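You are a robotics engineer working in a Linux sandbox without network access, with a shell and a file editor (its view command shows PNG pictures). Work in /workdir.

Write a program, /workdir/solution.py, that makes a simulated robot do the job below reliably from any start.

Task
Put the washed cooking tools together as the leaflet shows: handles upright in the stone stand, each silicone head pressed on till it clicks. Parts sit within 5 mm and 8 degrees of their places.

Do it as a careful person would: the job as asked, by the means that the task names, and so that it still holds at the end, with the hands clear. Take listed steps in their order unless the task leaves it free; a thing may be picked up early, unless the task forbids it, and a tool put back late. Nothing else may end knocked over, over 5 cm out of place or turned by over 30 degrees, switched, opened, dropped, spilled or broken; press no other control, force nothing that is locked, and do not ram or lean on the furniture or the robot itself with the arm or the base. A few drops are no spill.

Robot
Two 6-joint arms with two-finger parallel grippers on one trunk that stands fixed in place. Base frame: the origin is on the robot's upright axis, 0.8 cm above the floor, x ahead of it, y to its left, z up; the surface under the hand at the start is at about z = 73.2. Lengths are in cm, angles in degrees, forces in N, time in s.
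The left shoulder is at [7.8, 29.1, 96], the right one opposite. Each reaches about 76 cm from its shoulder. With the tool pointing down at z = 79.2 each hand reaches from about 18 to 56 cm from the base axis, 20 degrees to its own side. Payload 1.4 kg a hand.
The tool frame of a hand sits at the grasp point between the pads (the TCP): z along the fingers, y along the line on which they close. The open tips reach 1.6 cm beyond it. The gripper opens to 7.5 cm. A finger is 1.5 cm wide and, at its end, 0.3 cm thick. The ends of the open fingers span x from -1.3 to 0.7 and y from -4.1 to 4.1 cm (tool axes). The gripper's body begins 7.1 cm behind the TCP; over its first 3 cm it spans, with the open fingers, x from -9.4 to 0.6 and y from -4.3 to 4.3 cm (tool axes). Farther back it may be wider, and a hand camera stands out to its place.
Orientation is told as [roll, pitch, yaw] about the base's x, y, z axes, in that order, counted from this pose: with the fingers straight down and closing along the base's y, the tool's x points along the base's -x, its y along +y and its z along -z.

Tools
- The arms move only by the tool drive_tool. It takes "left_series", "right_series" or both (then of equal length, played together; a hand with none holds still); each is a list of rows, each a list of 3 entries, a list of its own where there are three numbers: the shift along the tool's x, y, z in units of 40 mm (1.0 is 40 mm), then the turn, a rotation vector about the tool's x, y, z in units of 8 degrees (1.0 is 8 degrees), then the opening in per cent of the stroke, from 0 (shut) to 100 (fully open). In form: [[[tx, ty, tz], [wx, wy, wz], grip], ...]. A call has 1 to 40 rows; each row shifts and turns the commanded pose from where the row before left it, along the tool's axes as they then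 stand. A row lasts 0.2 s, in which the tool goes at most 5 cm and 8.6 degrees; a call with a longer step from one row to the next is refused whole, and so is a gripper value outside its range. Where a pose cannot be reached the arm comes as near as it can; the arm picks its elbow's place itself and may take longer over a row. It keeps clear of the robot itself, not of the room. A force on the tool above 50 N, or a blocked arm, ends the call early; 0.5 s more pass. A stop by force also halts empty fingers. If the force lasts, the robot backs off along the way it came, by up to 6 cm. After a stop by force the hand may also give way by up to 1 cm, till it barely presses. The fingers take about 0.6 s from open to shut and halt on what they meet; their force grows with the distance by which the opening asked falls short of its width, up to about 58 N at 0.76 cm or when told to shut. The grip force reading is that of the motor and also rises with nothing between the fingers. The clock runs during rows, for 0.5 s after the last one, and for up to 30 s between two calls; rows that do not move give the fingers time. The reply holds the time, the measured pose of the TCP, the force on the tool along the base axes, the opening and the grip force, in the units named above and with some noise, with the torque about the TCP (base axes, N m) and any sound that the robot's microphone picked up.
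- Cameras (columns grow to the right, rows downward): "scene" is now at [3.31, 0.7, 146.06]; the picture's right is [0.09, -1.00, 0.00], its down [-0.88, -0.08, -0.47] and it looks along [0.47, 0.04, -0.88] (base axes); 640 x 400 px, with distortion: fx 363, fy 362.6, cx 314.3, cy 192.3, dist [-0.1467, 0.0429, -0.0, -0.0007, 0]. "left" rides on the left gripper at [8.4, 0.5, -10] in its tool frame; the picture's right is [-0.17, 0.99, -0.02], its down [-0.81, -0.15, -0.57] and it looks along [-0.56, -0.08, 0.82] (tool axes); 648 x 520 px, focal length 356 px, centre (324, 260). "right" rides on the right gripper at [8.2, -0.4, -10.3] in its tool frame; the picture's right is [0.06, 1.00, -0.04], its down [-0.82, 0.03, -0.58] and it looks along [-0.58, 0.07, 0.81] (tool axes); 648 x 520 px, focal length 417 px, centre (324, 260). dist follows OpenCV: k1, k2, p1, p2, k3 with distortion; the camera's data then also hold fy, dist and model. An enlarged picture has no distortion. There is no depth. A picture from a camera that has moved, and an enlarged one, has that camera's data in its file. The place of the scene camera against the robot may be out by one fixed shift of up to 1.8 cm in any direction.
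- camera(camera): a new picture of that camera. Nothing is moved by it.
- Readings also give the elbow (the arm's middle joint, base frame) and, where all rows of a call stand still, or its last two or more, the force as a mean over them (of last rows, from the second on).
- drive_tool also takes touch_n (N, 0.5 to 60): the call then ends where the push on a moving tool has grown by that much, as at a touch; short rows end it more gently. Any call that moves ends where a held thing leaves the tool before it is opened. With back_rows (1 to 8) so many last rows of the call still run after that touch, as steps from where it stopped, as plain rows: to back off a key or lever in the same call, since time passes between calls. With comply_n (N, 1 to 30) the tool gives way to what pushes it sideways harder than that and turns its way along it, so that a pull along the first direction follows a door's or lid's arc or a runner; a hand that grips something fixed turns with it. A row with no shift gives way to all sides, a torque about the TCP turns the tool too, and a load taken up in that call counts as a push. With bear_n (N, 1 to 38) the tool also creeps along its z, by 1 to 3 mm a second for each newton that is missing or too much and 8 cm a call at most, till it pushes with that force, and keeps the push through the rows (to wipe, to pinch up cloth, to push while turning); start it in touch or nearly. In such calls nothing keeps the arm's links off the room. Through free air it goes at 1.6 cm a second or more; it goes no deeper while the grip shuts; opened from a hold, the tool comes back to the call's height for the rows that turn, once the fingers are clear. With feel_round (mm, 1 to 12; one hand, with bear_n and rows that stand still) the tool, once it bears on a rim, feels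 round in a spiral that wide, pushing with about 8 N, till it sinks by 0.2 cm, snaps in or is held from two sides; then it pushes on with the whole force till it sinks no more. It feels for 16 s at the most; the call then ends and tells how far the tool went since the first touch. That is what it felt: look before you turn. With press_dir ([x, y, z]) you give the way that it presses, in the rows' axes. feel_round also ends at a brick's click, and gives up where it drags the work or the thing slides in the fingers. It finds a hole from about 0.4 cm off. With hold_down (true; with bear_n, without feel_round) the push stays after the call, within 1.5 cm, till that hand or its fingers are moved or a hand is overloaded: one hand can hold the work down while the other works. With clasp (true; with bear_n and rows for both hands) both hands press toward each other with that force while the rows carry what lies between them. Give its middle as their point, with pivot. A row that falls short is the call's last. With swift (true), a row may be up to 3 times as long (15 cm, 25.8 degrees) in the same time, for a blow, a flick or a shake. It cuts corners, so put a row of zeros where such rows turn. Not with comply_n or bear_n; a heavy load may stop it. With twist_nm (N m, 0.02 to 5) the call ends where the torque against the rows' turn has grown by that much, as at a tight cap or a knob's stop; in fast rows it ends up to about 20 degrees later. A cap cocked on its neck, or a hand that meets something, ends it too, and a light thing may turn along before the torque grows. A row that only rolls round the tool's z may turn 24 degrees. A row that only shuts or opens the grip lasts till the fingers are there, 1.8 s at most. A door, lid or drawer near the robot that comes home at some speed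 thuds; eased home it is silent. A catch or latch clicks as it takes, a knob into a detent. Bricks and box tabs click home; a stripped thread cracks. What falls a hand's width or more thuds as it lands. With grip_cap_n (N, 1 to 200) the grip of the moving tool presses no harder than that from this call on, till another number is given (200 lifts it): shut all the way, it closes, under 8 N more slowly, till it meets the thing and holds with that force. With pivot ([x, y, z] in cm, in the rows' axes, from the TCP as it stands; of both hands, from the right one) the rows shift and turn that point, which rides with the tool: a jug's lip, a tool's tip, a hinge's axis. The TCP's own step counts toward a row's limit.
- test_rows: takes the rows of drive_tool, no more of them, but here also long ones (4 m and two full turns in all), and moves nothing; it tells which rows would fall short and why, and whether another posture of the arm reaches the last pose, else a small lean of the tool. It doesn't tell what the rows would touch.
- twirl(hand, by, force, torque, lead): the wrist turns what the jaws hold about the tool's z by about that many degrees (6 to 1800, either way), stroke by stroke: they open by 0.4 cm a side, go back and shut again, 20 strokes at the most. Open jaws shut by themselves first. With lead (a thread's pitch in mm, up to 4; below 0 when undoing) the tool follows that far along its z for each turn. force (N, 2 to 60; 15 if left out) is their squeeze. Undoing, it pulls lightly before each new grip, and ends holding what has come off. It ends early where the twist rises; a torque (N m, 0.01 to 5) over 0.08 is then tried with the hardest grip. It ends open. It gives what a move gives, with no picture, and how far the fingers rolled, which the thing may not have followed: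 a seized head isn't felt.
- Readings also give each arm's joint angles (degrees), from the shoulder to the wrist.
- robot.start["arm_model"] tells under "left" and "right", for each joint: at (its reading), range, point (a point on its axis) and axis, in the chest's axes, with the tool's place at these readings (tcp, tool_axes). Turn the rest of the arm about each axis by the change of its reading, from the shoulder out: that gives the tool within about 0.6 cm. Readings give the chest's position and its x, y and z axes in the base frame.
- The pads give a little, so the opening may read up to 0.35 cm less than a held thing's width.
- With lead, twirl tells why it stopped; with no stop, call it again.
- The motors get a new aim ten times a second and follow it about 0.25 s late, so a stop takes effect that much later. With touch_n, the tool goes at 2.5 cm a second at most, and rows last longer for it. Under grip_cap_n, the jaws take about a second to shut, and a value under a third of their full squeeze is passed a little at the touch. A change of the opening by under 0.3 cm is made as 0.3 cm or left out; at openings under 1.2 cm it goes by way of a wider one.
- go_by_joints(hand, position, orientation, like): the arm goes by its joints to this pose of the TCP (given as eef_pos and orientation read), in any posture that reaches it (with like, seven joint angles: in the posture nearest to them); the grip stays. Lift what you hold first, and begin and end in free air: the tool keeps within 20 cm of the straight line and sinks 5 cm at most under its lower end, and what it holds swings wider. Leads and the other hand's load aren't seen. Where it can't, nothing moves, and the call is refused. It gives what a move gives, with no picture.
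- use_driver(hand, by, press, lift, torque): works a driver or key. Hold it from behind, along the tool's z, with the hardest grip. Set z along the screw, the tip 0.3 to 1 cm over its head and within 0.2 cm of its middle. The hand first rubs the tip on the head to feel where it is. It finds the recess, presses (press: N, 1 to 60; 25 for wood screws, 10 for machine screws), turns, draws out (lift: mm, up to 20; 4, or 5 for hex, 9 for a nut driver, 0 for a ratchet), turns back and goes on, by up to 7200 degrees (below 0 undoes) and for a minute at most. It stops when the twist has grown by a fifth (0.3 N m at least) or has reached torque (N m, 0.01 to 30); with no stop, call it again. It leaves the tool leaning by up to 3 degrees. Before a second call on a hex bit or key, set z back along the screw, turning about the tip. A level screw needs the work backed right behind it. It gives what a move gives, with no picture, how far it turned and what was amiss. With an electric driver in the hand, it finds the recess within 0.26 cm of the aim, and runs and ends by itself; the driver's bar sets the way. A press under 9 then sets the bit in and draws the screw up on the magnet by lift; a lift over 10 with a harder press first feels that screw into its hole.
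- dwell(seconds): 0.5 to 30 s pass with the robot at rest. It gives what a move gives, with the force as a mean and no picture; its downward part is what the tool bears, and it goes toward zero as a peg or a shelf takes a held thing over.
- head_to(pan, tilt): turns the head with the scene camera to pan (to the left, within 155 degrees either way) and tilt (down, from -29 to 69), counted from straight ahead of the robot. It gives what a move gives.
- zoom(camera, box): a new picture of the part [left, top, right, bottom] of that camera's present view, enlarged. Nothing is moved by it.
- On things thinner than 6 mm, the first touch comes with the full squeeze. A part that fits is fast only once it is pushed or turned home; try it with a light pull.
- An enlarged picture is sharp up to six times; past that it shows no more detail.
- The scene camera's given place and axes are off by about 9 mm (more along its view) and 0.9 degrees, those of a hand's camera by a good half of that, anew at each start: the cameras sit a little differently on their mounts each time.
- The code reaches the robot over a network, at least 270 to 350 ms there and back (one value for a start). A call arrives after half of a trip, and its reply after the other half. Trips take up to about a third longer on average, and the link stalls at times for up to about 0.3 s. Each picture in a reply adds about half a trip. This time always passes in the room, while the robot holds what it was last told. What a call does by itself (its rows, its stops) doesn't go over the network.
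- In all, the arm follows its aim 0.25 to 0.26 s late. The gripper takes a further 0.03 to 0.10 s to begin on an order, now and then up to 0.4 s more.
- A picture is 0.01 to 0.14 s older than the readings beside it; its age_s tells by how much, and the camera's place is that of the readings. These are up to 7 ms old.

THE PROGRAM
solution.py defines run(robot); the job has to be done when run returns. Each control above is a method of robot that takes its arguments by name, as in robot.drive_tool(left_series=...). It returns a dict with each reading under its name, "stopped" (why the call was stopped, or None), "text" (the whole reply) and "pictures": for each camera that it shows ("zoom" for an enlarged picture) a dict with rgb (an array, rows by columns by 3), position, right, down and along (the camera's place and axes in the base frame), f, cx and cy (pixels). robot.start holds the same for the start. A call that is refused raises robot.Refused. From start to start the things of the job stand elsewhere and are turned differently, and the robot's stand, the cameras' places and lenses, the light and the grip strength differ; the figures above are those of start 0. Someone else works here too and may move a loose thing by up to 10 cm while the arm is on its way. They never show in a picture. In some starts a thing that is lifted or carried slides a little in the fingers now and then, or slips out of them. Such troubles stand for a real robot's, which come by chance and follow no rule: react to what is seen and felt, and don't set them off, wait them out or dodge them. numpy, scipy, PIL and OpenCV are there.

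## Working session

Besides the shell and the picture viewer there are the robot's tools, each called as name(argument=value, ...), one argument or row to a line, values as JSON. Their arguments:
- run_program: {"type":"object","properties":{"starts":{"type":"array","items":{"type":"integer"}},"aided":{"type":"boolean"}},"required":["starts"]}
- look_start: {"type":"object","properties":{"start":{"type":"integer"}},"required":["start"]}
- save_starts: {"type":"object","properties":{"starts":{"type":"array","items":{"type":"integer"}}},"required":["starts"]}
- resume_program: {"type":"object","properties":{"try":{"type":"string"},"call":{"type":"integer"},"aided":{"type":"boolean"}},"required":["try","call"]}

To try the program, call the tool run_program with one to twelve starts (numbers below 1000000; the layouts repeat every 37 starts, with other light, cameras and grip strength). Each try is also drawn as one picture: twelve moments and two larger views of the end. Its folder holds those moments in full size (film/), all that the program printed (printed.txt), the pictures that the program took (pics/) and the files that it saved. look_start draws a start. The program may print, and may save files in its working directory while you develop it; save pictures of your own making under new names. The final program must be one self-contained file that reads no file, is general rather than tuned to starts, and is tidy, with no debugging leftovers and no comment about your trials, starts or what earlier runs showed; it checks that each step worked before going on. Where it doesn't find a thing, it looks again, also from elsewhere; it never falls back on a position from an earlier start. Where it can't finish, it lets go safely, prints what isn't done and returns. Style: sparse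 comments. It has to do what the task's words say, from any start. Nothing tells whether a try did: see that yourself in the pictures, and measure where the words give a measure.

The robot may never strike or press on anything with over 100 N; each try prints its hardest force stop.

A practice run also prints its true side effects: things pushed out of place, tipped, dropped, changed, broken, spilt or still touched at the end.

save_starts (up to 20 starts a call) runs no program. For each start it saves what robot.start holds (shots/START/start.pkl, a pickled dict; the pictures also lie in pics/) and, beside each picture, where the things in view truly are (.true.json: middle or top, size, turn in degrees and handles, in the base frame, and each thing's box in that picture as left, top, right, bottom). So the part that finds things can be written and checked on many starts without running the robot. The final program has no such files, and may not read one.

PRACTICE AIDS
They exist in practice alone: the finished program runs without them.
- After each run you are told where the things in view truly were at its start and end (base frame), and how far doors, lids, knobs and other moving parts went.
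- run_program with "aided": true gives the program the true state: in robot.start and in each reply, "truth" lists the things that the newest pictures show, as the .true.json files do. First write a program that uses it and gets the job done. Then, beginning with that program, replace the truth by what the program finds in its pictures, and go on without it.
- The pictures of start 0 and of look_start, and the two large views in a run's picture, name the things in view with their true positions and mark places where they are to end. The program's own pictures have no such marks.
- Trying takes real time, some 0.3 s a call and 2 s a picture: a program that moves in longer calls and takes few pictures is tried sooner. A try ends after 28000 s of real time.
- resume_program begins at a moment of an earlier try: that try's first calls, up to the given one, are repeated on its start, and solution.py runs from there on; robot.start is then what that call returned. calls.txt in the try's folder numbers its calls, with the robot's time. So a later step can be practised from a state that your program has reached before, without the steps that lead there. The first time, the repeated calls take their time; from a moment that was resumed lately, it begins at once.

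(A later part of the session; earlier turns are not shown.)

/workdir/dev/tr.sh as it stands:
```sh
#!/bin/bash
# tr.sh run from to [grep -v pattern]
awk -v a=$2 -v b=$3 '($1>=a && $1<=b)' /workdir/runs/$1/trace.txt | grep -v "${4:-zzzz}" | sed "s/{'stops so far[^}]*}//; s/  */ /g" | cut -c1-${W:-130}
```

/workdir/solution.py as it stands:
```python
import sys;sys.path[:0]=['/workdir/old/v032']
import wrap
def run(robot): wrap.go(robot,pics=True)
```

```bash
cd /workdir && W=140 sh dev/tr.sh 032_start158 168 275 ' AT \|fit stand' | grep -v "fit \(pink\|green\|yellow\|blue\|handle [124]\)" | awk '!(/ \. / && NR%2)' | head -90
```

```text
 169 323 fit handle 3 r117:0.94 s43:0.91 l134:0.98 S15
 169 323 HOLD [ 0.2 0.05 -0.14] [ 0.2 -1.3 -0. ]
 169 323 PASS_ON handle 3
 169 323 ENTER handle 3
 171 330 fit board s126:0.79 S1
 171 330 fit board s126:0.72 S15
 171 330 fit board s127:0.67 S12
 172 335 WATCH left
 176 340 fit handle 3 r122:0.86 s97:0.99 l140:0.91 S18
 176 340 fit handle 3 l139:0.90 s96:1.00 r121:0.87 S18
 176 340 HOLD [ 0.06 0.02 -0.08] [-0.7 -0.5 -3.3]
 176 340 MISS handle 3 [-0.16 -0.59 5.68] [-1.5 0.3 3.1] doubt 0.036
 177 344 . r 5 [ 37.3 -16.8 93.8] lag [ 0.02 -0.53 0.8 -0.74 0.43 0.34] F [2.8, 1.2, 1.3] g 1.81 
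 179 346 . r 1 [ 37.2 -16.8 93.7] lag [-0.13 -0.26 0.43 -0.29 -0.02 0.04] F [4.6, 1.7, 0.0] g 1.81 
 182 346 fit handle 3 r121:0.85 s96:0.98 l129:0.89 S15
 182 346 fit handle 3 l129:0.89 s97:0.98 r124:0.85 S15
 182 346 HOLD [ 0.07 0.01 -0.13] [-1.2 -0.5 -5.1]
 182 346 MISS handle 3 [0.02 0.05 3.93] [ 0. -0.2 2.1] doubt 0.033
 184 351 . r 1 [ 37.2 -16.8 93.3] lag [-0.03 -0.35 0.5 -0.35 0.35 0.46] F [3.7, 1.0, 0.5] g 1.81 
 186 353 . r 1 [ 37.2 -17. 92.8] lag [ 0.12 -0.02 0.03 0.01 0.46 0.17] F [2.5, 0.8, 0.5] g 1.81 
 188 355 . r 1 [ 37.2 -17. 92.5] lag [0.05 0.15 0.05 0.07 0.27 0.11] F [4.3, 2.4, 3.6] g 1.81 
 190 357 . r 1 [ 37.2 -16.9 92.4] lag [ 0.15 0.3 0.71 -0.63 0.29 0.41] F [-2.0, -1.4, 10.8] g 1.81 
 194 359 fit handle 3 r85:0.81 s50:0.98 l95:0.98 S28
 194 359 fit handle 3 l95:0.99 s50:0.97 r96:0.80 S34
 194 359 HOLD [ 0.06 0.01 -0.3 ] [-1.6 -1.1 -6.8]
 194 359 MISS handle 3 [-0.01 0.11 2.88] [ 0.8 -0.1 2.1] doubt 0.040
 195 363 . r 5 [ 37.2 -16.7 94.2] lag [-0.08 -0.32 -0.01 0.25 0.11 -0.08] F [0.1, 0.1, -3.5] g 1.81 
 198 363 fit handle 3 r121:0.80 s94:1.00 l132:0.92 S9
 198 363 HOLD [ 0.05 0. -0.13] [-1.9 -0.3 -8. ]
 198 363 MISS handle 3 [-0.12 0.06 4.4 ] [0.1 0.1 3.3] doubt 0.037
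 199 366 . r 4 [ 37.2 -16.8 93.7] lag [ 0.07 -0.17 0.19 -0.26 0.3 0.16] F [1.8, 1.6, 0.7] g 1.81 
 203 368 fit handle 3 r119:0.80 s99:0.97 l133:0.87 S14
 203 368 fit handle 3 l133:0.87 s97:0.98 r124:0.80 S14
 203 368 HOLD [ 0.01 0.01 -0.11] [-2.1 -0.2 -8.7]
 203 368 MISS handle 3 [-0.21 -0. 3.93] [-0.2 0.4 1. ] doubt 0.033
 204 371 . r 1 [ 37.3 -17. 93.5] lag [-0.02 -0.15 0.18 -0.18 0.2 0.3 ] F [2.5, 0.8, 1.7] g 1.78 
 206 373 . r 1 [ 37.2 -17. 93. ] lag [-0.01 -0.07 0.03 -0.04 0.27 -0.16] F [3.7, 1.6, 0.3] g 1.78 
 208 376 . r 1 [ 37.2 -17. 92.6] lag [-0.01 -0.16 0.26 0.04 0.29 -0.15] F [2.7, 0.9, 0.4] g 1.78 
 210 378 . r 1 [ 37.2 -17. 92.5] lag [-0.08 0.17 0.54 -0.21 0.21 -0.11] F [-2.9, -1.4, 6.7] g 1.78 
 212 380 . r 1 [ 37.1 -17. 92.4] lag [ 0.01 0.7 0.69 -0.53 0.37 0.13] F [1.0, 0.5, 17.1] g 1.78 
 215 380 fit handle 3 r81:0.83 s48:1.00 l133:0.78 S27
 215 380 fit handle 3 l100:0.99 s48:1.00 r86:0.76 S26
 215 380 HOLD [ 0.03 0.01 -0.27] [-2.4 -1. -9.8]
 215 380 MISS handle 3 [0.04 0.14 2.92] [1.3 0.2 1.5] doubt 0.042
 219 384 fit handle 3 r114:0.77 s94:1.00 l131:0.89 S13
 219 384 fit handle 3 l131:0.91 s93:1.00 r119:0.75 S8
 219 384 HOLD [-0.02 0. -0.11] [ -2.6 -0. -10.6]
 219 384 MISS handle 3 [0.02 0.12 4.45] [0.4 0.3 2.3] doubt 0.038
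 220 388 . r 3 [ 37.2 -16.8 93.8] lag [ 0.05 -0. 0.28 -0.18 0.27 0.21] F [-4.1, -1.6, -1.5] g 1.78 
 222 390 . r 1 [ 37.2 -17. 93.6] lag [ 0.04 -0.11 0.39 -0.28 0.3 0.11] F [1.5, 1.5, 0.6] g 1.78 
 225 390 fit handle 3 r123:0.79 s94:0.97 l136:0.85 S6
 225 390 fit handle 3 l135:0.85 s93:0.98 r119:0.78 S6
 225 390 HOLD [-0.03 0. -0.1 ] [ -2.7 0. -11. ]
 225 390 MISS handle 3 [-0.02 -0.09 3.82] [-0.2 0.3 0.6] doubt 0.034
 227 395 . r 1 [ 37.2 -17. 93.2] lag [-0.09 -0.12 0.38 -0.37 0.13 -0.01] F [0.1, 0.3, 0.7] g 1.78 
 229 397 . r 1 [ 37.2 -16.9 92.8] lag [-0.05 -0.03 0.37 -0.44 0.15 0.13] F [0.5, -0.1, 1.3] g 1.78 
 231 399 . r 1 [ 37.3 -17. 92.6] lag [ 0.06 0.01 0.84 -0.96 0.15 0.14] F [3.2, 1.3, 10.4] g 1.78 
 233 402 . r 1 [ 37.2 -16.9 92.5] lag [ 0.03 0.41 1.12 -1.52 0.24 0.4 ] F [-1.3, 0.5, 15.7] g 1.78 
 236 402 fit handle 3 r85:0.83 s51:0.98 l95:0.98 S29
 236 402 fit handle 3 l95:0.97 s48:1.00 r87:0.85 S29
 236 402 HOLD [-0.04 -0. -0.24] [ -3.2 -0.7 -13. ]
 236 402 MISS handle 3 [0.08 0.14 2.96] [ 0.5 -0.2 2.5] doubt 0.042
 237 406 TROUBLE handle 3 did not go in
 237 406 WITHDRAW
 238 407 . r 2 [ 37.4 -16.8 94.4] lag [-0.01 -0.43 0.38 -0.04 0.04 -0.02] F [-0.5, 0.0, -2.0] g 1.78 
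 239 410 CATCH_UP
 243 410 LEAN handle 4 [0.2 0.7] z -0.14
 243 410 PASS_ON handle 3
 243 410 ENTER handle 3
 244 419 . l 18 [31.1 42.1 99.9] lag [ 0.08 -0.26 -0.02 0.37 0.07 0.45] F [0.1, 0.4, -1.8] g 7.5 GAP 5.6 5.6@0 5.8 
 245 419 fit board s103:0.56 S4
 245 419 fit board s103:0.56 S2
 245 419 fit board s102:0.56 S2
 245 419 fit board s97:0.55 S1
 246 422 WATCH left
 250 426 fit handle 3 r112:0.84 s98:0.96 l155:0.65 S19
 250 426 fit handle 3 l153:0.67 s95:0.98 r117:0.83 S11
 250 426 HOLD [ 0.01 -0.01 -0.12] [ -2.8 -0.2 -11.1]
 250 426 MISS handle 3 [-0.31 -0.3 5.5 ] [-0.5 0.3 -1.5] doubt 0.037
 251 430 . r 4 [ 37.3 -16.9 93.8] lag [ 0.01 -0.29 0.58 -0.52 0.11 -0.51] F [-0.5, 0.4, -0.3] g 1.78 
 253 433 . r 1 [ 37.3 -17. 93.6] lag [-0.01 -0.11 -0.12 0.24 0.13 -0.49] F [-1.6, 0.6, -2.1] g 1.78 
 256 433 fit handle 3 r118:0.87 s94:0.99 l141:0.75 S9
 256 433 fit handle 3 l141:0.76 s95:0.99 r118:0.88 S10
 256 433 HOLD [ 0.04 -0.01 -0.17] [-2.4 -0.2 -9.7]
 256 433 MISS handle 3 [0.01 0.03 3.87] [-0. 0.1 -1.7] doubt 0.033
 258 437 . r 1 [ 37.3 -17. 93.3] lag [-0.05 -0.12 0.23 -0.25 -0.15 -0.63] F [1.3, 0.9, 1.4] g 1.78 
 260 439 . r 1 [ 37.4 -17. 93. ] lag [ 0.18 -0.15 0.45 -0.36 0.13 -0.06] F [-0.6, 1.6, 1.2] g 1.78 
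 262 442 . r 1 [ 37.3 -16.9 92.5] lag [-0.03 -0.02 0.35 -0.31 0.08 -0.17] F [2.3, 0.4, 6.1] g 1.78 
 264 444 . r 1 [ 37.3 -17. 92.5] lag [ 0.02 0.16 0.98 -1.12 0.1 -0.01] F [2.5, 1.3, 12.1] g 1.78 
 268 445 fit handle 3 r88:0.79 s49:0.98 l90:0.60 S7
```

```bash
cd /workdir && W=140 sh dev/tr.sh 032_start169 325 445 ' AT ' | grep -v "fit \(pink\|green\|yellow\|blue\|handle [123]\)" | awk '!(/ \. / && NR%3)' | head -90
```

```text
 329 558 fit handle 4 r90:0.83 s92:0.93 l150:0.98 S9
 329 558 HOLD [-0.06 0.01 0.29] [ 0.2 -0.3 0. ]
 329 558 PASS_ON handle 4
 329 558 ENTER handle 4
 331 566 fit stand s116:1.00 S0
 331 566 fit leaflet s170:1.00 S1
 332 571 WATCH left
 333 575 . l 16 [46.4 30.9 87. ] lag [-0. 0.3 0.05 -0.08 -0.28 -0.15] F [0.0, -1.1, 2.4] g 7.46 GAP 6.2 6.0@15 6.0 
 336 575 fit handle 4 r94:0.83 l119:0.98 S14
 336 575 HOLD [-0.4 0. -0.06] [-0.3 -1.9 0.1]
 336 575 fit stand s25:1.00 l77:0.90 S7
 336 575 MISS handle 4 [ 0.32 -0.15 5.06] [ 0.1 -0.9 0.5] doubt 0.160
 338 580 . r 1 [50.8 21. 91.8] lag [ 0.03 -0.09 0.25 -0.48 0.06 0.31] F [6.4, 8.4, -0.9] g 1.71 
 339 581 WATCH left
 340 586 . l 20 [32. 28.4 89.4] lag [-0.43 -0.47 0.6 -0.03 -0.16 0.17] F [1.7, 1.9, -0.2] g 7.46 GAP 6.1 3.1@13 5.5 
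 343 586 fit handle 4 r91:0.70 l123:1.00 S3
 343 586 fit handle 4 l123:1.00 r91:0.71 S3
 343 586 HOLD [-0.39 0. -0.04] [-0.4 -1.9 0. ]
 343 586 fit stand s24:1.00 l87:0.91 S1
 343 586 MISS handle 4 [-0.11 0.07 3.73] [-0.2 -0.1 0.2] doubt 0.097
 344 590 . r 2 [50.6 20.9 91.4] lag [ 0.02 -0.5 0.78 -1.13 0.16 0.33] F [6.4, 8.6, -0.2] g 1.71 
 347 593 . r 1 [50.7 21.1 90.9] lag [-0.12 -0.32 0.65 -1.03 -0.16 0.06] F [3.9, 6.7, 0.4] g 1.71 
 350 596 . r 1 [50.6 21. 90.8] lag [-0.11 0.05 0.8 -1.25 -0.57 0.2 ] F [-4.3, -6.7, 3.6] g 1.71 
 353 599 . r 1 [50.6 20.9 90.6] lag [-0.15 0.86 -0.17 -0.52 -1.51 0.88] F [-7.3, -8.9, 5.9] g 1.71 
 358 602 fit handle 4 r91:0.82 l63:1.00 S3
 358 602 HOLD [-0.67 0.01 -0.12] [-0.4 -1.4 -0.1]
 358 602 fit stand r37:0.14 l85:0.92 S1
 358 602 fit stand l85:0.92 r37:0.14 S1
 358 602 fit stand r37:0.14 l85:0.92 S1
 358 602 fit stand l85:0.92 r37:0.13 S1
 358 602 fit stand r51:0.41 l118:0.04 S21
 358 602 fit stand l85:0.92 r37:0.13 S1
 358 602 MISS handle 4 [0.07 0.19 2.68] [ 0.5 -0.3 0. ] doubt 0.171
 359 606 . r 5 [50.6 21.1 92.8] lag [-0.04 0.01 0.32 0.02 0.03 -0.16] F [3.2, 5.2, 0.2] g 1.71 
 362 606 fit handle 4 r89:0.81 l130:0.99 S17
 362 606 HOLD [-0.43 0.01 -0.32] [-1.1 -2.2 -0.6]
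 362 606 fit stand s23:1.00 l94:0.91 S1
 362 606 MISS handle 4 [-0.14 0.06 4.65] [ 1.2 -0.2 0.9] doubt 0.163
 364 611 . r 1 [50.8 21. 92. ] lag [-0.03 0.27 -0.06 -0.04 0.01 0.3 ] F [-1.3, -2.5, 0.1] g 1.71 
 366 613 WATCH left
 370 618 fit handle 4 r83:0.82 l131:0.95 S6
 370 618 HOLD [-0.64 0.01 -0.33] [-0.8 -1.6 -0.4]
 370 618 fit stand s23:1.00 l86:0.89 S3
 370 618 MISS handle 4 [ 0.06 -0.07 3.71] [-0.6 0. -0.2] doubt 0.089
 371 621 . r 1 [50.9 21.2 91.8] lag [ 0.01 -0.14 0.65 -0.28 0.12 0.24] F [-5.2, -7.3, -0.3] g 1.71 
 374 625 . r 1 [50.9 20.9 90.9] lag [ 0.06 0.52 -0.73 -0.14 0.03 0.08] F [-2.3, -3.0, 0.2] g 1.71 
 377 628 . r 1 [50.8 21. 90.8] lag [ 0.02 0.37 0.5 -1. -0.36 0.56] F [-2.7, -1.1, 5.0] g 1.71 
 380 631 . r 1 [50.8 21.1 90.6] lag [-0.14 0.43 1.16 -1.53 -1.24 1.45] F [-10.1, -10.1, 8.7] g 1.71 
 385 633 fit handle 4 r86:0.80 l105:0.88 S1
 385 633 fit handle 4 l109:0.87 r87:0.81 S1
 385 633 HOLD [-0.86 0.01 -0.34] [-1. -0.8 -0.5]
 385 633 fit stand r37:0.15 l78:0.90 S3
 385 633 fit stand l78:0.90 r37:0.15 S3
 385 633 fit stand r37:0.16 l78:0.90 S3
 385 633 fit stand l78:0.90 r37:0.15 S3
 385 633 fit stand r42:0.50 l75:0.15 S32
 385 633 fit stand l78:0.92 r37:0.16 S3
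 385 633 MISS handle 4 [-0.01 0.09 2.8 ] [ 0.1 -0.5 -0. ] doubt 0.157
 389 638 fit handle 4 r89:0.78 l126:0.96 S12
 389 638 fit handle 4 l126:0.96 r93:0.73 S3
 389 638 HOLD [-0.64 -0. -0.34] [-0.9 -0.8 -0.3]
 389 638 fit stand s23:1.00 l86:0.92 S1
 389 638 MISS handle 4 [0.07 0.13 4.54] [ 0.1 -0.4 -0.4] doubt 0.131
 392 644 . r 3 [50.6 20.8 91.2] lag [ 0.05 -0.35 0.4 -0.87 -0.22 0.14] F [5.6, 7.8, -0.8] g 1.71 
 395 648 . r 2 [50.7 21.2 92. ] lag [-0.15 0.25 -0.6 0.34 -0.48 0.11] F [0.3, 1.5, -0.3] g 1.71 
 395 648 WATCH left
 399 654 fit handle 4 r87:0.81 l126:1.00 S7
 399 654 HOLD [-0.69 0. -0.35] [-1. -1.1 -0.4]
 399 654 fit stand s21:1.00 l93:0.91 S7
 399 654 MISS handle 4 [-0.31 0.08 3.89] [0.5 0.1 0.2] doubt 0.103
 402 659 . r 1 [50.9 20.9 91.7] lag [ 0.06 -0.1 0.76 -0.66 -0.29 0.11] F [-1.7, -0.5, 0.1] g 1.71 
 405 662 . r 1 [50.8 21. 90.6] lag [-0.05 -0.82 1.58 -1.4 -0.29 0.04] F [7.4, 10.3, -0.8] g 1.71 
 409 664 fit handle 4 r86:0.81 l60:1.00 S3
 409 664 HOLD [-0.9 0.01 -0.3 ] [-1.2 -0.6 -0.4]
 409 664 fit stand r34:1.00 l89:0.91 S26
 409 664 MISS handle 4 [ 0.01 -0.01 2.88] [-0.8 0.1 0.2] doubt 0.109
 410 667 . r 4 [50.7 20.8 92. ] lag [-0.04 0.39 -1.12 0.63 0.08 0.05] F [4.5, 6.6, -1.0] g 1.71 
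 410 667 TROUBLE handle 4 did not go in
 410 667 WITHDRAW
 411 668 . r 2 [50.7 20.8 92. ] lag [-0.05 0.31 -0.95 0.47 -0.03 0.01] F [4.5, 6.5, -0.6] g 1.71 
 411 668 CATCH_UP
 415 668 fit stand s24:1.00 s22:1.00 S0
 415 668 LEAN handle 2 [-0.1 -0.1] z 0.10
 415 668 LEAN handle 3 [-0.1 0.2] z 0.12
 415 668 PASS_ON handle 4
 415 668 ENTER handle 4
 417 675 fit stand s31:1.00 S0
 417 675 fit leaflet s133:1.00 S1
 417 675 WATCH left
 421 679 fit handle 4 r88:0.82 l121:1.00 S8
```

```bash
cd /workdir && ls && wc -l src/*.py && cat dev/build.py && cat dev/snap.sh
```

```text
dev
old
pics
runs
shots
solution.py
src
start0
view
   174 src/find.py
   379 src/job.py
   163 src/kin.py
   165 src/rig.py
   223 src/route.py
   223 src/scout.py
   162 src/shapes.py
   168 src/space.py
   118 src/view.py
   293 src/world.py
  2068 total
"""Builds the single file: python dev/build.py [out]"""
import re,sys
parts=[]
for n in 'kin shapes view world space rig find route scout job'.split():
    s=open(f'/workdir/src/{n}.py').read()
    s=re.sub(r'^from \w+ import \*\n+','',s)
    s=s.replace('    def note(self, name):\n        pass\n\n','');s=re.sub(r' *self\.note\(name\)\n','',s)
    parts.append(s.strip('\n'))
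open(sys.argv[1] if len(sys.argv)>1 else '/workdir/solution.py','w').write('\n\n\n'.join(parts)+'\n')
#!/bin/bash
# freeze src+dev for the next run, so that edits do not disturb it and replays stay possible
d=/workdir/old/v$1; rm -rf $d; mkdir -p $d; cp /workdir/src/*.py $d/
for f in wrap harness dbg mock1 mont; do sed "s#'/workdir/src','/workdir/dev'#'$d'#" /workdir/dev/$f.py > $d/$f.py; done
printf "import sys;sys.path[:0]=['$d']\nimport wrap\ndef run(robot): wrap.go(robot,pics=True)\n" > /workdir/solution.py
```

```bash
cd /workdir && cat src/job.py
```

```text
from scout import *

# ---- The job ----

HOVER = 2.5
SEATED = 0.35
PLUMB = np.radians(1.7)
EMPTY = 0.04
FIRM_PUSH, HARDEST_PUSH = 13.0, 38.0
PATIENCE = 10


class Job:
    def __init__(self, robot):
        self.world = World(robot.start)
        self.rig = Rig(robot, self.world)
        self.scout = Scout(self.rig)
        self.steps = self.row = self.grasp = self.first_places = None
        self.hole, self.clicked, self.baulks, self.tried = {}, set(), [], {name: [] for name in PARTS}

    def base(self, name):
        return next((handle for handle in HANDLES if name in HEADS and self.hole[handle] == self.hole[name]), "stand")

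    def socket(self, name):
        """The seated part's pose on its base."""
        top = SHAPES["stand"].holes[self.hole[name]] if name in HANDLES else UP * SHAPES[HANDLES[0]].length / 2
        return shift(top * self.world.scale - foot(self.world, name) - UP * overlap(self.world, name))

    def seat(self, name):
        return self.world.place(self.base(name)) @ self.socket(name)

    def offset(self, name):
        """Where the part's lower end is, from its seated place."""
        end = foot(self.world, name)
        return apply(inv(self.seat(name)) @ self.world.place(name), end) - end

    def fitted(self, name):
        if name in HEADS and name not in self.clicked:
            return False
        return self.world.holder.get(name) == self.base(name) and self.offset(name)[2] < SEATED

    def undone(self, name):
        """Whether a part is not fitted or, once all are, is the head of a tool that leans in its hole."""
        if name in HEADS and all(map(self.fitted, PARTS)):
            return norm(self.world.value[self.base(name)][:2, 2]) > PLUMB
        return not self.fitted(name)

    def router(self, name, ease, world=None):
        return Router(world or self.world, name, self.seat(name), ease, self.tried[name][:-1])

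    def route(self, name, world=None):
        """Cost, hand and grasp for taking a part up: to its seat or, failing that, to a better place on the table."""
        for ease in (0, 1, 1.4):
            router = self.router(name, ease, world)
            route = router.first_grasp()
            if route:
                return route[0] + 3 * ease, *route[1:]
        return next(((50, hand, grasp) for _, hand, grasp in router.picks(SKEWS[0])), (60, None, None))

    def actual_grasp(self, name):
        return Grasp(self.world, name, inv(self.world.value[name]), self.grasp.cost)

    def take(self, hand, name, grasp, check):
        """Closes in on a part, checking it on the way, and grips it."""
        world, rig = self.world, self.rig

        def behind(cm):
            return world.place(name) @ grasp.entry @ shift(-UP * cm)

        self.tried[name].append(grasp.pose)
        rig.travel(hand, world.reach(hand, behind(BACK_OFF)))
        rig.grip[hand] = grasp.opening
        for here, there, stages in ((BACK_OFF, 2.5, 1), (2.5, 0, 4)):
            check()
            if apart(world.place(hand), behind(here))[0] > 0.45:
                rig.glide(hand, behind(here))
            rig.settle(hand, behind(there), within=0.12 + 0.1 * there, stages=stages)
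        if apart(world.place(hand), behind(0))[0] > 0.8:
            rig.glide(hand, behind(BACK_OFF))
            raise Trouble(f"the fingers met something short of {name}")
        for opening in (grasp.width + 0.4, 0):
            with contextlib.suppress(Trouble):
                rig.fingers(hand, opening)
        if not max(0.62 * grasp.width - 0.4, EMPTY) < world.opening[hand] < grasp.width + 0.6:
            self.release(hand, grasp)
            raise Trouble(f"the grip on {name} did not take")
        world.put(name, inv(grasp.pose), [0.1, 0.05, 0.1], 2 + apart(grasp.pose, grasp.entry)[1] / 8, hand, grasp.pose)
        self.grasp, world.gripped[hand] = grasp, grasp.width

    def release(self, hand, grasp):
        self.rig.fingers(hand, grasp.opening)
        self.rig.glide(hand, self.world.place(hand) @ shift(-UP * grasp.back_off))

    def pick(self, name):
        world, rig, scout = self.world, self.rig, self.scout
        middle = scout.middle(name)
        rig.park()
        scout.review(rig.looks(["scene"], middle, 20), middle, 18)
        _, hand, grasp = self.route(name)
        if not grasp:
            scout.moved.append(name)
            self.baulks.append(name)
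            if self.baulks.count(name) > 1:
                self.rake(name)
            raise Trouble(f"no way to take {name} to its seat")
        rig.fingers(hand, grasp.opening)
        self.take(hand, name, grasp,
                  lambda: scout.review([rig.look(hand)] + rig.looks(["scene"], middle, 14), middle, 3))
        rig.glide(hand, shift(UP * 6) @ world.place(hand))
        scout.check_hold(name)

    def rake(self, name):
        """Pulls a hemmed-in part into the open with the shut fingertips."""
        world, rig = self.world, self.rig
        hand, T, stroke = self.router(name, 2).raking()
        rig.fingers(hand, 0)
        rig.travel(hand, world.reach(hand, world.place(name) @ T @ shift(-UP * BACK_OFF)))
        self.scout.review([rig.look(hand)], self.scout.middle(name), 3)
        rig.glide(hand, world.place(name) @ T @ shift(-UP * 3))
        rig.settle(hand, world.place(name) @ T, stages=5)
        rig.settle(hand, shift(stroke) @ world.place(hand), within=1, stages=2)

    def pass_on(self, name):
        """Hands the part over if its route asks for that; tells whether it did."""
        world, rig = self.world, self.rig
        giver, given = world.holder[name], self.actual_grasp(name)
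        for ease, swaps in ((0, 1), (0.7, 1), (0, 2), (1, 2), (1.4, 2)):
            cost, swap = self.router(name, ease).onward(giver, given, swaps)
            if np.isfinite(cost):
                break
        else:
            self.put_down(name)
            raise Trouble(f"{name} could not be brought to its seat as it was held")
        if swap:
            taker, (spot, taken) = OTHER[giver], swap
            rig.park(taker)
            rig.travel(giver, world.reach(giver, spot @ given.pose))
            rig.fingers(taker, taken.opening)
            self.take(taker, name, taken, lambda: self.scout.check_hold(name))
            self.release(giver, given)
            self.scout.check_hold(name)
        return bool(swap)

    def put_down(self, name):
        world, rig = self.world, self.rig
        hand, grasp = world.holder[name], self.actual_grasp(name)
        rig.park(OTHER[hand])
        T = self.router(name, 0).resting(hand, grasp, self.first_places)
        rig.travel(hand, world.reach(hand, shift(UP * 6) @ T))
        rig.settle(hand, T, stages=9)
        world.hand_to(name, None)
        self.scout.moved.append(name)
        self.release(hand, grasp)

    def observe(self, name, amount):
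        """Measures a held part against its base."""
        entry = apply(self.seat(name), foot(self.world, name) + UP * overlap(self.world, name))
        views = self.scout.check_hold(name, amount, entry + UP)
        if not self.scout.confirm(views, "stand", amount, 0.55):
            self.scout.miss("stand")
        if name in HEADS:
            self.scout.confirm(views, self.base(name), amount)
        self.note(name)
        return self.offset(name)

    def enter(self, name):
        """Lines the held part up over its seat and leads it a little way in."""
        world, rig, scout = self.world, self.rig, self.scout
        hand, depth, end = world.holder[name], overlap(world, name), foot(world, name)
        rig.park(OTHER[hand])
        scout.review(rig.looks(["scene"], scout.middle("stand") + 5 * AHEAD, 24), self.seat(name)[:3, 3], 25)
        router, grasp = self.router(name, 1.5), self.actual_grasp(name)
        facing = inv(self.seat(name)) @ min(router.seats, key=lambda seat: router.seating(hand, grasp, seat))
        play, lead_in = (0.16, 1.35) if name in HANDLES else (0.07, 0.85)

        def above(height):
            return self.seat(name) @ shift(UP * (depth + height)) @ facing @ inv(world.value[name])

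        rig.travel(hand, world.reach(hand, above(HOVER)))
        entry = apply(self.seat(name), end + UP * depth)
        sweep = world.reach(hand, np.array([above(HOVER), above(-depth), above(-depth) @ shift(-UP * BACK_OFF)]))
        shun = world.spheres(hand, sweep, world.gripper(hand)).reshape(-1, 4)
        targets = entry + np.outer([-1.5, 0, 1, 2.5] if name in HEADS else [0.1, 1, 3], UP)
        scout.watch(OTHER[hand], targets, (entry - rig.lens(hand)[:3, 3]) * [1, 1, 0], shun)
        for _ in range(3):
            self.observe(name, 1)
            if not np.isfinite(self.router(name, 1.5).seating(hand, self.actual_grasp(name), self.seat(name) @ facing)):
                raise Trouble(f"{name} has slid in the fingers")
            for _ in range(4):
                rig.settle(hand, above(0.5), apply(world.value[name], end), 0.15)
                before = self.offset(name)
                doubt = world.doubt(name, self.base(name), entry)
                if norm(doubt) > 0.8 * play:
                    scout.watch(OTHER[hand], targets, doubt, shun)
                news = self.observe(name, 0.15) - before
                if norm(news) < 2 * play and norm(world.doubt(name, self.base(name), entry)) < 0.8 * play:
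                    break
            wanted, point = rig.readings(hand, above(0.2)), apply(world.value[name], end)
            for _ in range(6):
                if norm(rig.astray(hand, wanted, point)[0] * [1, 1, 0.4]) > play:
                    rig.steer(hand, wanted, point)
            for _ in range(12):
                if rig.astray(hand, wanted, point)[0][2] < lead_in and rig.strain(hand) < 1.5 * TOUCHING:
                    rig.steer(hand, wanted, point, down=0.22)
            if self.observe(name, 1)[2] < depth - 0.47 * lead_in and norm(self.offset(name)[:2]) < 0.6:
                return
            rig.glide(hand, shift(UP * (lead_in + 0.65)) @ world.place(hand))
        raise Trouble(f"{name} did not go in")

    def press(self, name):
        """Takes an entered part straight down, a head until it clicks, and lets go of it."""
        world, rig = self.world, self.rig
        hand, point, left = world.holder[name], apply(world.value[name], foot(world, name)), self.offset(name)[2]
        start, snaps, push = world.joints[hand], rig.snaps, 0.0
        count, newtons, lowest = (45, 1.3, left + 1.3) if name in HEADS else (6, 0.5, left - 0.15)
        try:
            if name in HANDLES:
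                rig.glide(hand, shift(UP * (0.1 - left)) @ world.place(hand), 0.2)
            for _ in range(count):
                gone, push = rig.astray(hand, start, point)[0], rig.reply[hand + "_contact_force"][2]
                enough = FIRM_PUSH if rig.snaps > snaps or name in self.clicked else HARDEST_PUSH
                if push > enough or rig.strain(hand) > MOST_STRAIN or gone[2] > lowest or norm(gone[:2]) > 1:
                    break
                rig.steer(hand, start, point, down=0.05, newtons=newtons)
        finally:
            sunk = rig.astray(hand, start, point)[0][2]
            with contextlib.suppress(Trouble):
                rig.relax(hand)
                self.stand_up(name)
            if rig.snaps > snaps:
                self.clicked.add(name)
            self.let_go(name, 0 if name in self.clicked else left - sunk)
        if push > HARDEST_PUSH - 10 and self.offset(name)[2] < 0.15:
            self.clicked.add(name)

    def stand_up(self, name):
        """Swings the held tool about its butt until it is plumb."""
        world, hand = self.world, self.world.holder[name]
        butt = apply(world.place("stand"), (SHAPES["stand"].holes[self.hole[name]] - UP * HOLE_DEPTH) * world.scale)
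        gripped = apply(world.place(name), UP * inv(world.value[name])[2, 3])
        swing = np.cross(unit(gripped - butt), UP)
        if norm(swing) > PLUMB / 2:
            self.rig.settle(hand, nudge(np.r_[butt, swing]) @ shift(-butt) @ world.place(hand), within=0.2)

    def let_go(self, name, height):
        """Leaves a part on its base, about so far short of home, and measures it there."""
        world, rig, scout = self.world, self.rig, self.scout
        hand, base, grasp = world.holder[name], self.base(name), self.actual_grasp(name)
        world.put(name, self.socket(name) @ shift(UP * np.clip(height, 0, overlap(world, name))),
                  [0.03, 0.03, 0.2 if name in self.clicked else 0.6], 0.5, base, shift(foot(world, name)))
        self.release(hand, grasp)
        views = [rig.look(hand)] + rig.looks(["scene", OTHER[hand]], scout.middle(name) - 3 * UP, 14)
        for thing in dict.fromkeys(("stand", base, name)):
            if not scout.confirm(views, thing, 1, 0.55):
                scout.miss(thing)
        self.note(name)

    def grip_again(self, name):
        """Takes hold of a part that leans or sits short of home."""
        rig, scout, router = self.rig, self.scout, self.router(name, 0.5)
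        hand, grasp = min(itertools.product(SIDE, router.grasps), key=lambda option: router.retaking(*option))
        if not np.isfinite(router.retaking(hand, grasp)):
            scout.moved.append(name)
            raise Trouble(f"{name} is out of reach")
        rig.park()
        rig.fingers(hand, grasp.opening)
        self.take(hand, name, grasp, lambda: scout.confirm([rig.look(hand)], name) or scout.miss(name))
        if name not in self.clicked:
            with contextlib.suppress(Trouble):
                scout.watch(OTHER[hand], scout.middle(name) + np.outer([-5, -3, 0], UP), UP)
                self.observe(name, 1)

    def note(self, name):
        pass

    def withdraw(self):
        """Gets the hands out of whatever they were at."""
        world, rig = self.world, self.rig
        for hand in sorted(SIDE, key=lambda hand: bool(world.held(hand))):
            name = world.held(hand)
            if name:
                rig.fingers(hand, 0)
                if world.opening[hand] < EMPTY and (abs(self.offset(name)) < [1, 1, overlap(world, name) + 1]).all():
                    self.let_go(name, 1.8 * (name in HEADS))
                elif world.opening[hand] < EMPTY:
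                    world.forget(name)
            way = way_out(world, hand)
            if way is not None:
                with contextlib.suppress(Trouble):
                    rig.glide(hand, way)

    def fit(self, name):
        world = self.world
        for held in filter(None, map(world.held, SIDE)):
            self.baulks.append(self.grasp)
            if held != name or self.baulks.count(self.grasp) > 2:
                self.put_down(held)
                raise Trouble(f"{held} is laid down, to be taken up afresh")
        if name not in world.holder:
            raise Trouble(f"{name} is not in sight")
        if world.holder[name] == self.base(name):
            self.grip_again(name)
        else:
            self.clicked.discard(name)
            if not world.holder[name]:
                self.pick(name)
            if all(self.pass_on(name) for _ in range(4)):
                raise Trouble(f"no good hold on {name} yet")
            self.enter(name)
        self.press(name)
        if self.undone(name):
            raise Trouble(f"{name} is not home yet")

    def row_cost(self, row):
        """What it costs to fit the heads in this order along the stand."""
        trial, total = copy.deepcopy(self.world), 0.0
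        self.hole.update(zip(row, range(4)))
        for name in self.steps:
            if name in trial.holder:
                total += self.route(name, trial)[0]
                trial.put(name, self.seat(name), 0.1, 0.1)
        return total

    def next_part(self):
        """The handles first, from the far end of the stand; then the heads in the leaflet's order."""
        holder, along = self.world.holder, self.world.place("stand")[:3, 0]
        standing = [name for name in HANDLES if holder.get(name) == "stand"]
        loose = [name for name in HANDLES if name not in standing]
        if loose and all(map(self.fitted, standing)):
            hole = max(set(range(4)) - {self.hole[name] for name in standing}, key=lambda n: n * along[0])
            self.hole.update(dict.fromkeys(loose, hole))
            seen = [name for name in loose if name in holder]
            return min(seen, key=lambda name: 0 if holder[name] else self.route(name)[0], default=loose[0])
        if not loose and self.row[0] not in self.hole:
            # The stand's ends are alike; where it lies crosswise, the row begins on the left as in the leaflet.
            if self.row_cost(self.row[::-1]) < self.row_cost(self.row) + 25 * along[1] ** 3:
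                self.hole.update(zip(self.row[::-1], range(4)))
        return next(filter(self.undone, (*standing, *self.steps)), None)

    def work(self):
        """Fits part after part; after a setback it gets clear, looks at everything again and goes on from there."""
        setbacks, most = 0, 0
        while setbacks < PATIENCE:
            try:
                self.withdraw()
                if self.steps:
                    self.scout.catch_up()
                else:
                    self.steps, self.row = self.scout.survey()
                    self.first_places = self.world.boxes(self.world.lying())
                while name := self.next_part():
                    self.fit(name)
                    if sum(map(self.fitted, PARTS)) > most:
                        setbacks, most = 0, most + 1
                self.rig.park()
                self.scout.catch_up()
                if not self.next_part():
                    return
            except Exception as trouble:
                print("Setback:", trouble)
            setbacks += 1

    def finish(self):
        """Lays down what is still held, clears the hands and tells how far the job got."""
        for _ in range(3):
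                self.withdraw()
                for name in filter(None, map(self.world.held, SIDE)):
                    self.put_down(name)
                self.rig.park()
                break
        undone = [name for name in PARTS if self.undone(name)]
        print("Not fitted: " + ", ".join(undone) if undone else "All four tools are put together.")


def run(robot):
    job = Job(robot)
    job.work()
    job.finish()
```

```bash
cd /workdir && cat src/scout.py
```

```text
from route import *

# ---- Keeping track of things ----

TILES = [(46, 2), (43, 40), (43, -34)]
XS, YS = range(26, 75, 12), range(-54, 67, 12)


class Scout:
    def __init__(self, rig):
        self.rig, self.world, self.moved = rig, rig.world, []

    def middle(self, name):
        return self.world.place(name)[:3, 3]

    def tour(self, hand, targets, count, floor=13.0):
        """Pictures of some points by a hand's camera, from unlike sides and in unlike postures."""
        world, stops = self.world, []

        def cost(q, lines):
            fresh = np.min([norm(unit(lines) - side).clip(0, 0.8) + 0.02 * norm((q - p) * SWING).clip(0, 55)
                            for p, side in stops] + [np.full(len(q), 2.0)], 0)
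            way = norm((q - world.joints[hand]) * SWING)
            return 0.04 * norm(lines) + 3 * (unit(lines)[:, 2] + 0.72).clip(0) + 0.013 * way - fresh

        views = []
        for _ in range(count):
            q = viewpoint(world, hand, targets, 24, cost, floor)
            if q is not None:
                self.rig.travel(hand, q, floor)
                stops.append((q, unit(targets.mean(0) - self.rig.lens(hand)[:3, 3])))
                views.append(self.rig.look(hand))
        return views

    def glance(self, ahead=0):
        return [view for x, y in TILES for view in self.rig.looks(["scene"], (x + ahead, y, TABLE_GUESS + 2), 20)]

    def overviews(self):
        """Sets of pictures of the whole table: from the head, from the hands, from the head turned another way."""
        for pan, tilt, ahead in ((4, 53, 0), (-4, 48, 12)):
            self.rig.park(floor=13)
            self.rig.turn_head(pan, tilt)
            yield self.glance(ahead)
            for hand, side in SIDE.items():
                self.rig.park(floor=13)
                places = grid([45 + ahead], [8 * side, 36 * side], TABLE_GUESS + 8)
                yield [view for place in places for view in self.tour(hand, place[None], 1, 20)]

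    def close_ups(self, points, count):
        hand = min(SIDE, key=lambda hand: 20 * bool(self.world.held(hand)) - SIDE[hand] * points[:, 1].mean())
        self.rig.park(OTHER[hand], floor=13)
        return self.tour(hand, points, count)

    def find_stand(self, *at_hand):
        world = self.world
        for views in itertools.chain(at_hand, self.overviews()):
            if "stand" in world.holder:
                old = world.place("stand")
                places = grid(old[0, 3] + [-6, 6], old[1, 3] + [-6, 6], old[2, 3])
                turns, cm = turn(UP, np.arange(-60, 61, 3)) @ old[:3, :3], [0.8, 0.8, 0.05]
                guesses = distinct(scan(world, views, "stand", turns, places, 8), 8)
            else:
                guesses, cm = [T for view in views for T in stand_guesses(world, view)], 1.5
            found = best_fit(world, views, "stand", guesses, cm, [0.05, 0.05, 2], 0.55)
            if found and measure(world, views, "stand", 0.55):
                return views
        raise Trouble("the stand is not in sight")

    def find_leaflet(self):
        """Gives a picture that shows the leaflet, if there is one."""
        for side in (0, 20, -20):
            view = self.rig.look("scene", self.middle("stand") + [27, side, 9], 32)
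            if view and spot_leaflet(self.world, view) and measure(self.world, [view], "leaflet", 0.45):
                return view
        return None

    def find_parts(self, names):
        """Searches for parts in one set of pictures after another, asking a little less of the fit each time."""
        world = self.world
        for least, views in zip((0.82, 0.8, 0.76, 0.72, 0.68, 0.65), self.overviews()):
            for name in names:
                world.forget(name)
            for _, alike in itertools.groupby(names, lambda name: SHAPES[name].colour):
                spot_parts(world, views, list(alike), XS, YS)
            rough = [name for name in names if name in world.holder]
            while rough:
                group = [name for name in rough if norm(self.middle(name) - self.middle(rough[0])) < 25]
                rough, points = [name for name in rough if name not in group], np.array([self.middle(n) for n in group])
                close = views + self.close_ups(points, 3)
                for name in group:
                    pin_down(world, close, name, least)
                if "board" not in world.holder and sum(name in HEADS and name in world.holder for name in group) > 1:
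                    spot_board(world, close, points.mean(0))
            names = [name for name in names if name not in world.holder]
            if not names:
                return

    def calibrate(self, hand):
        """Learns an arm's errors from its camera's pictures of the stand, always taking the clearest one first."""
        world, views, used = self.world, [], 0
        for count, least in ((5, 0.78), (3, 0.68), (3, 0.55)):
            views += self.tour(hand, apply(world.place("stand"), SHAPES["stand"].holes), count)
            while views and (fit := max((Fit(world, [v], "stand") for v in views), key=Fit.score)).score() > least:
                fit.accept()
                balance_white(world, fit.sights[0].view)
                views.remove(fit.sights[0].view)
                used += 1
            if used >= 4:
                break
        self.rig.park(hand, floor=13)

    def survey(self):
        """Finds everything and gives what the leaflet says."""
        world, rig = self.world, self.rig
        for hand in SIDE:
            measure(world, [rig.plain[hand]], hand, 0.5)
        balance_white(world, self.find_stand()[0])
        leaflet = self.find_leaflet() or next(filter(None, (self.find_leaflet() for _ in self.overviews())), None)
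        if not leaflet:
            raise Trouble("the leaflet is not in sight")
        plan = read_leaflet(world, leaflet)
        for hand in SIDE:
            self.calibrate(hand)
        self.find_parts(PARTS)
        return plan

    def catch_up(self):
        """Checks all that is not in a hand, and finds again what is not at its place."""
        world, views = self.world, self.glance() + self.rig.looks(["scene"], self.middle("stand") + 8 * UP, 20)
        if "stand" in self.moved or not self.confirm(views, "stand"):
            views = self.find_stand(views)
        missed = [name for name in PARTS
                  if name in world.lying() and (name in self.moved or not self.confirm(views, name))]
        self.moved = []
        for name in missed:
            if not (world.holder.get(name) and self.confirm(self.close_ups(self.middle(name)[None], 2), name, 1, 0.5)):
                world.forget(name)
        lost = [name for name in PARTS if name not in world.holder]
        if lost:
            self.find_parts(lost)

    def miss(self, *names):
        self.moved += names
        raise Trouble("not where it was: " + ", ".join(names))

    def loosen(self, name, amount=1.0):
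        """Allows for what a thing may have done since it was last seen: slide, rock in its seat or slip in the hand."""
        world = self.world
        if world.holder[name] in SIDE:
            covariance = spread([0.25, 0.02, 0.25], [0.5, 3, 0.5], inv(world.value[name]))
        elif world.holder[name]:
            covariance = spread(0.02, 0.7, shift(foot(world, name)))
        else:
            covariance = spread(0.15, 1.5) if name in PARTS else spread([0.2, 0.2, 0], [0, 0, 0.8])
        world.blur(name, covariance * amount ** 2)
        if world.holder[name] in HANDLES:
            self.loosen(world.holder[name], amount)

    def confirm(self, views, name, amount=0.3, least=0.65):
        """Measures a thing again; false if it should show in the views and does not."""
        for more, needed in ((amount, 0.8), (1.5, 0.75), (4, least)):
            before = self.world.P.copy()
            self.loosen(name, more)
            fit = fair_fit(self.world, views, name)
            if fit.quality >= needed:
                fit.accept()
                return True
            self.world.P = before
            if fit.count < 45:
                return True
        return False

    def review(self, views, point, radius):
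        """Checks the things that lie free near a point."""
        world = self.world
        near = [name for name, holder in world.holder.items()
                if not holder and box_gaps(np.append(point, radius)[None], world.boxes([name]))[0] < 0]
        gone = [name for name in near if not self.confirm(views, name, least=0.62)]
        if "board" in gone:
            spot_board(world, views, self.middle("board"))
        if "leaflet" in gone:
            self.find_leaflet()
        if set(gone) - {"board", "leaflet"}:
            self.miss(*gone)

    def watch(self, hand, targets, across, shun=None):
        """Brings a hand's camera to see some points from the side, square to a direction."""
        def cost(q, lines):
            way = norm((q - self.world.joints[hand]) * SWING)
            steep = (-unit(lines)[:, 2] - 0.55).clip(0)
            return 0.035 * norm(lines) + 1.5 * (unit(lines) @ unit(across)) ** 2 + 2.5 * steep + 0.002 * way

        q = viewpoint(self.world, hand, targets, 20, cost, shun=shun)
        if q is not None:
            self.rig.travel(hand, q)

    def check_hold(self, name, amount=1.0, point=None):
        """Measures a part in the hand with all three cameras, and gives their pictures."""
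        world, rig = self.world, self.rig
        hand, point = world.holder[name], self.middle(name) if point is None else point
        views = [rig.look(hand)] + rig.looks(["scene", OTHER[hand]], point, 12)
        if not self.confirm(views, name, amount, 0.7):
            self.search_hand(name)
            raise Trouble(f"{name} has slid in the fingers")
        return views

    def search_hand(self, name):
        world, rig = self.world, self.rig
        hand, held = world.holder[name], world.value[name]
        T, closing = world.place(hand), abs(held[1, :3])
        guesses = [pose(turn(LEFT, angle)) @ held @ shift(UP * slide)
                   for angle in range(-90, 91, 15) for slide in (-1.5, 0, 1.5)]
        rig.park(OTHER[hand])
        for across in (T[:3, 2], T[:3, 0]):
            self.watch(OTHER[hand], np.array([self.middle(name), T[:3, 3] + 2 * T[:3, 2]]), across)
            views = [rig.look(OTHER[hand]), rig.look(hand)] + rig.looks(["scene"], T[:3, 3], 16)
            if self.confirm(views, name, 1, 0.75):
                return
            if best_fit(world, views, name, guesses, 0.7 - 0.5 * closing, 3 + 5 * closing, 0.55, hand):
                world.put(name, world.value[name], 0.1, 1, hand)
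                if self.confirm(views, name):
                    return
                world.put(name, held, 0.1, 2, hand)
```

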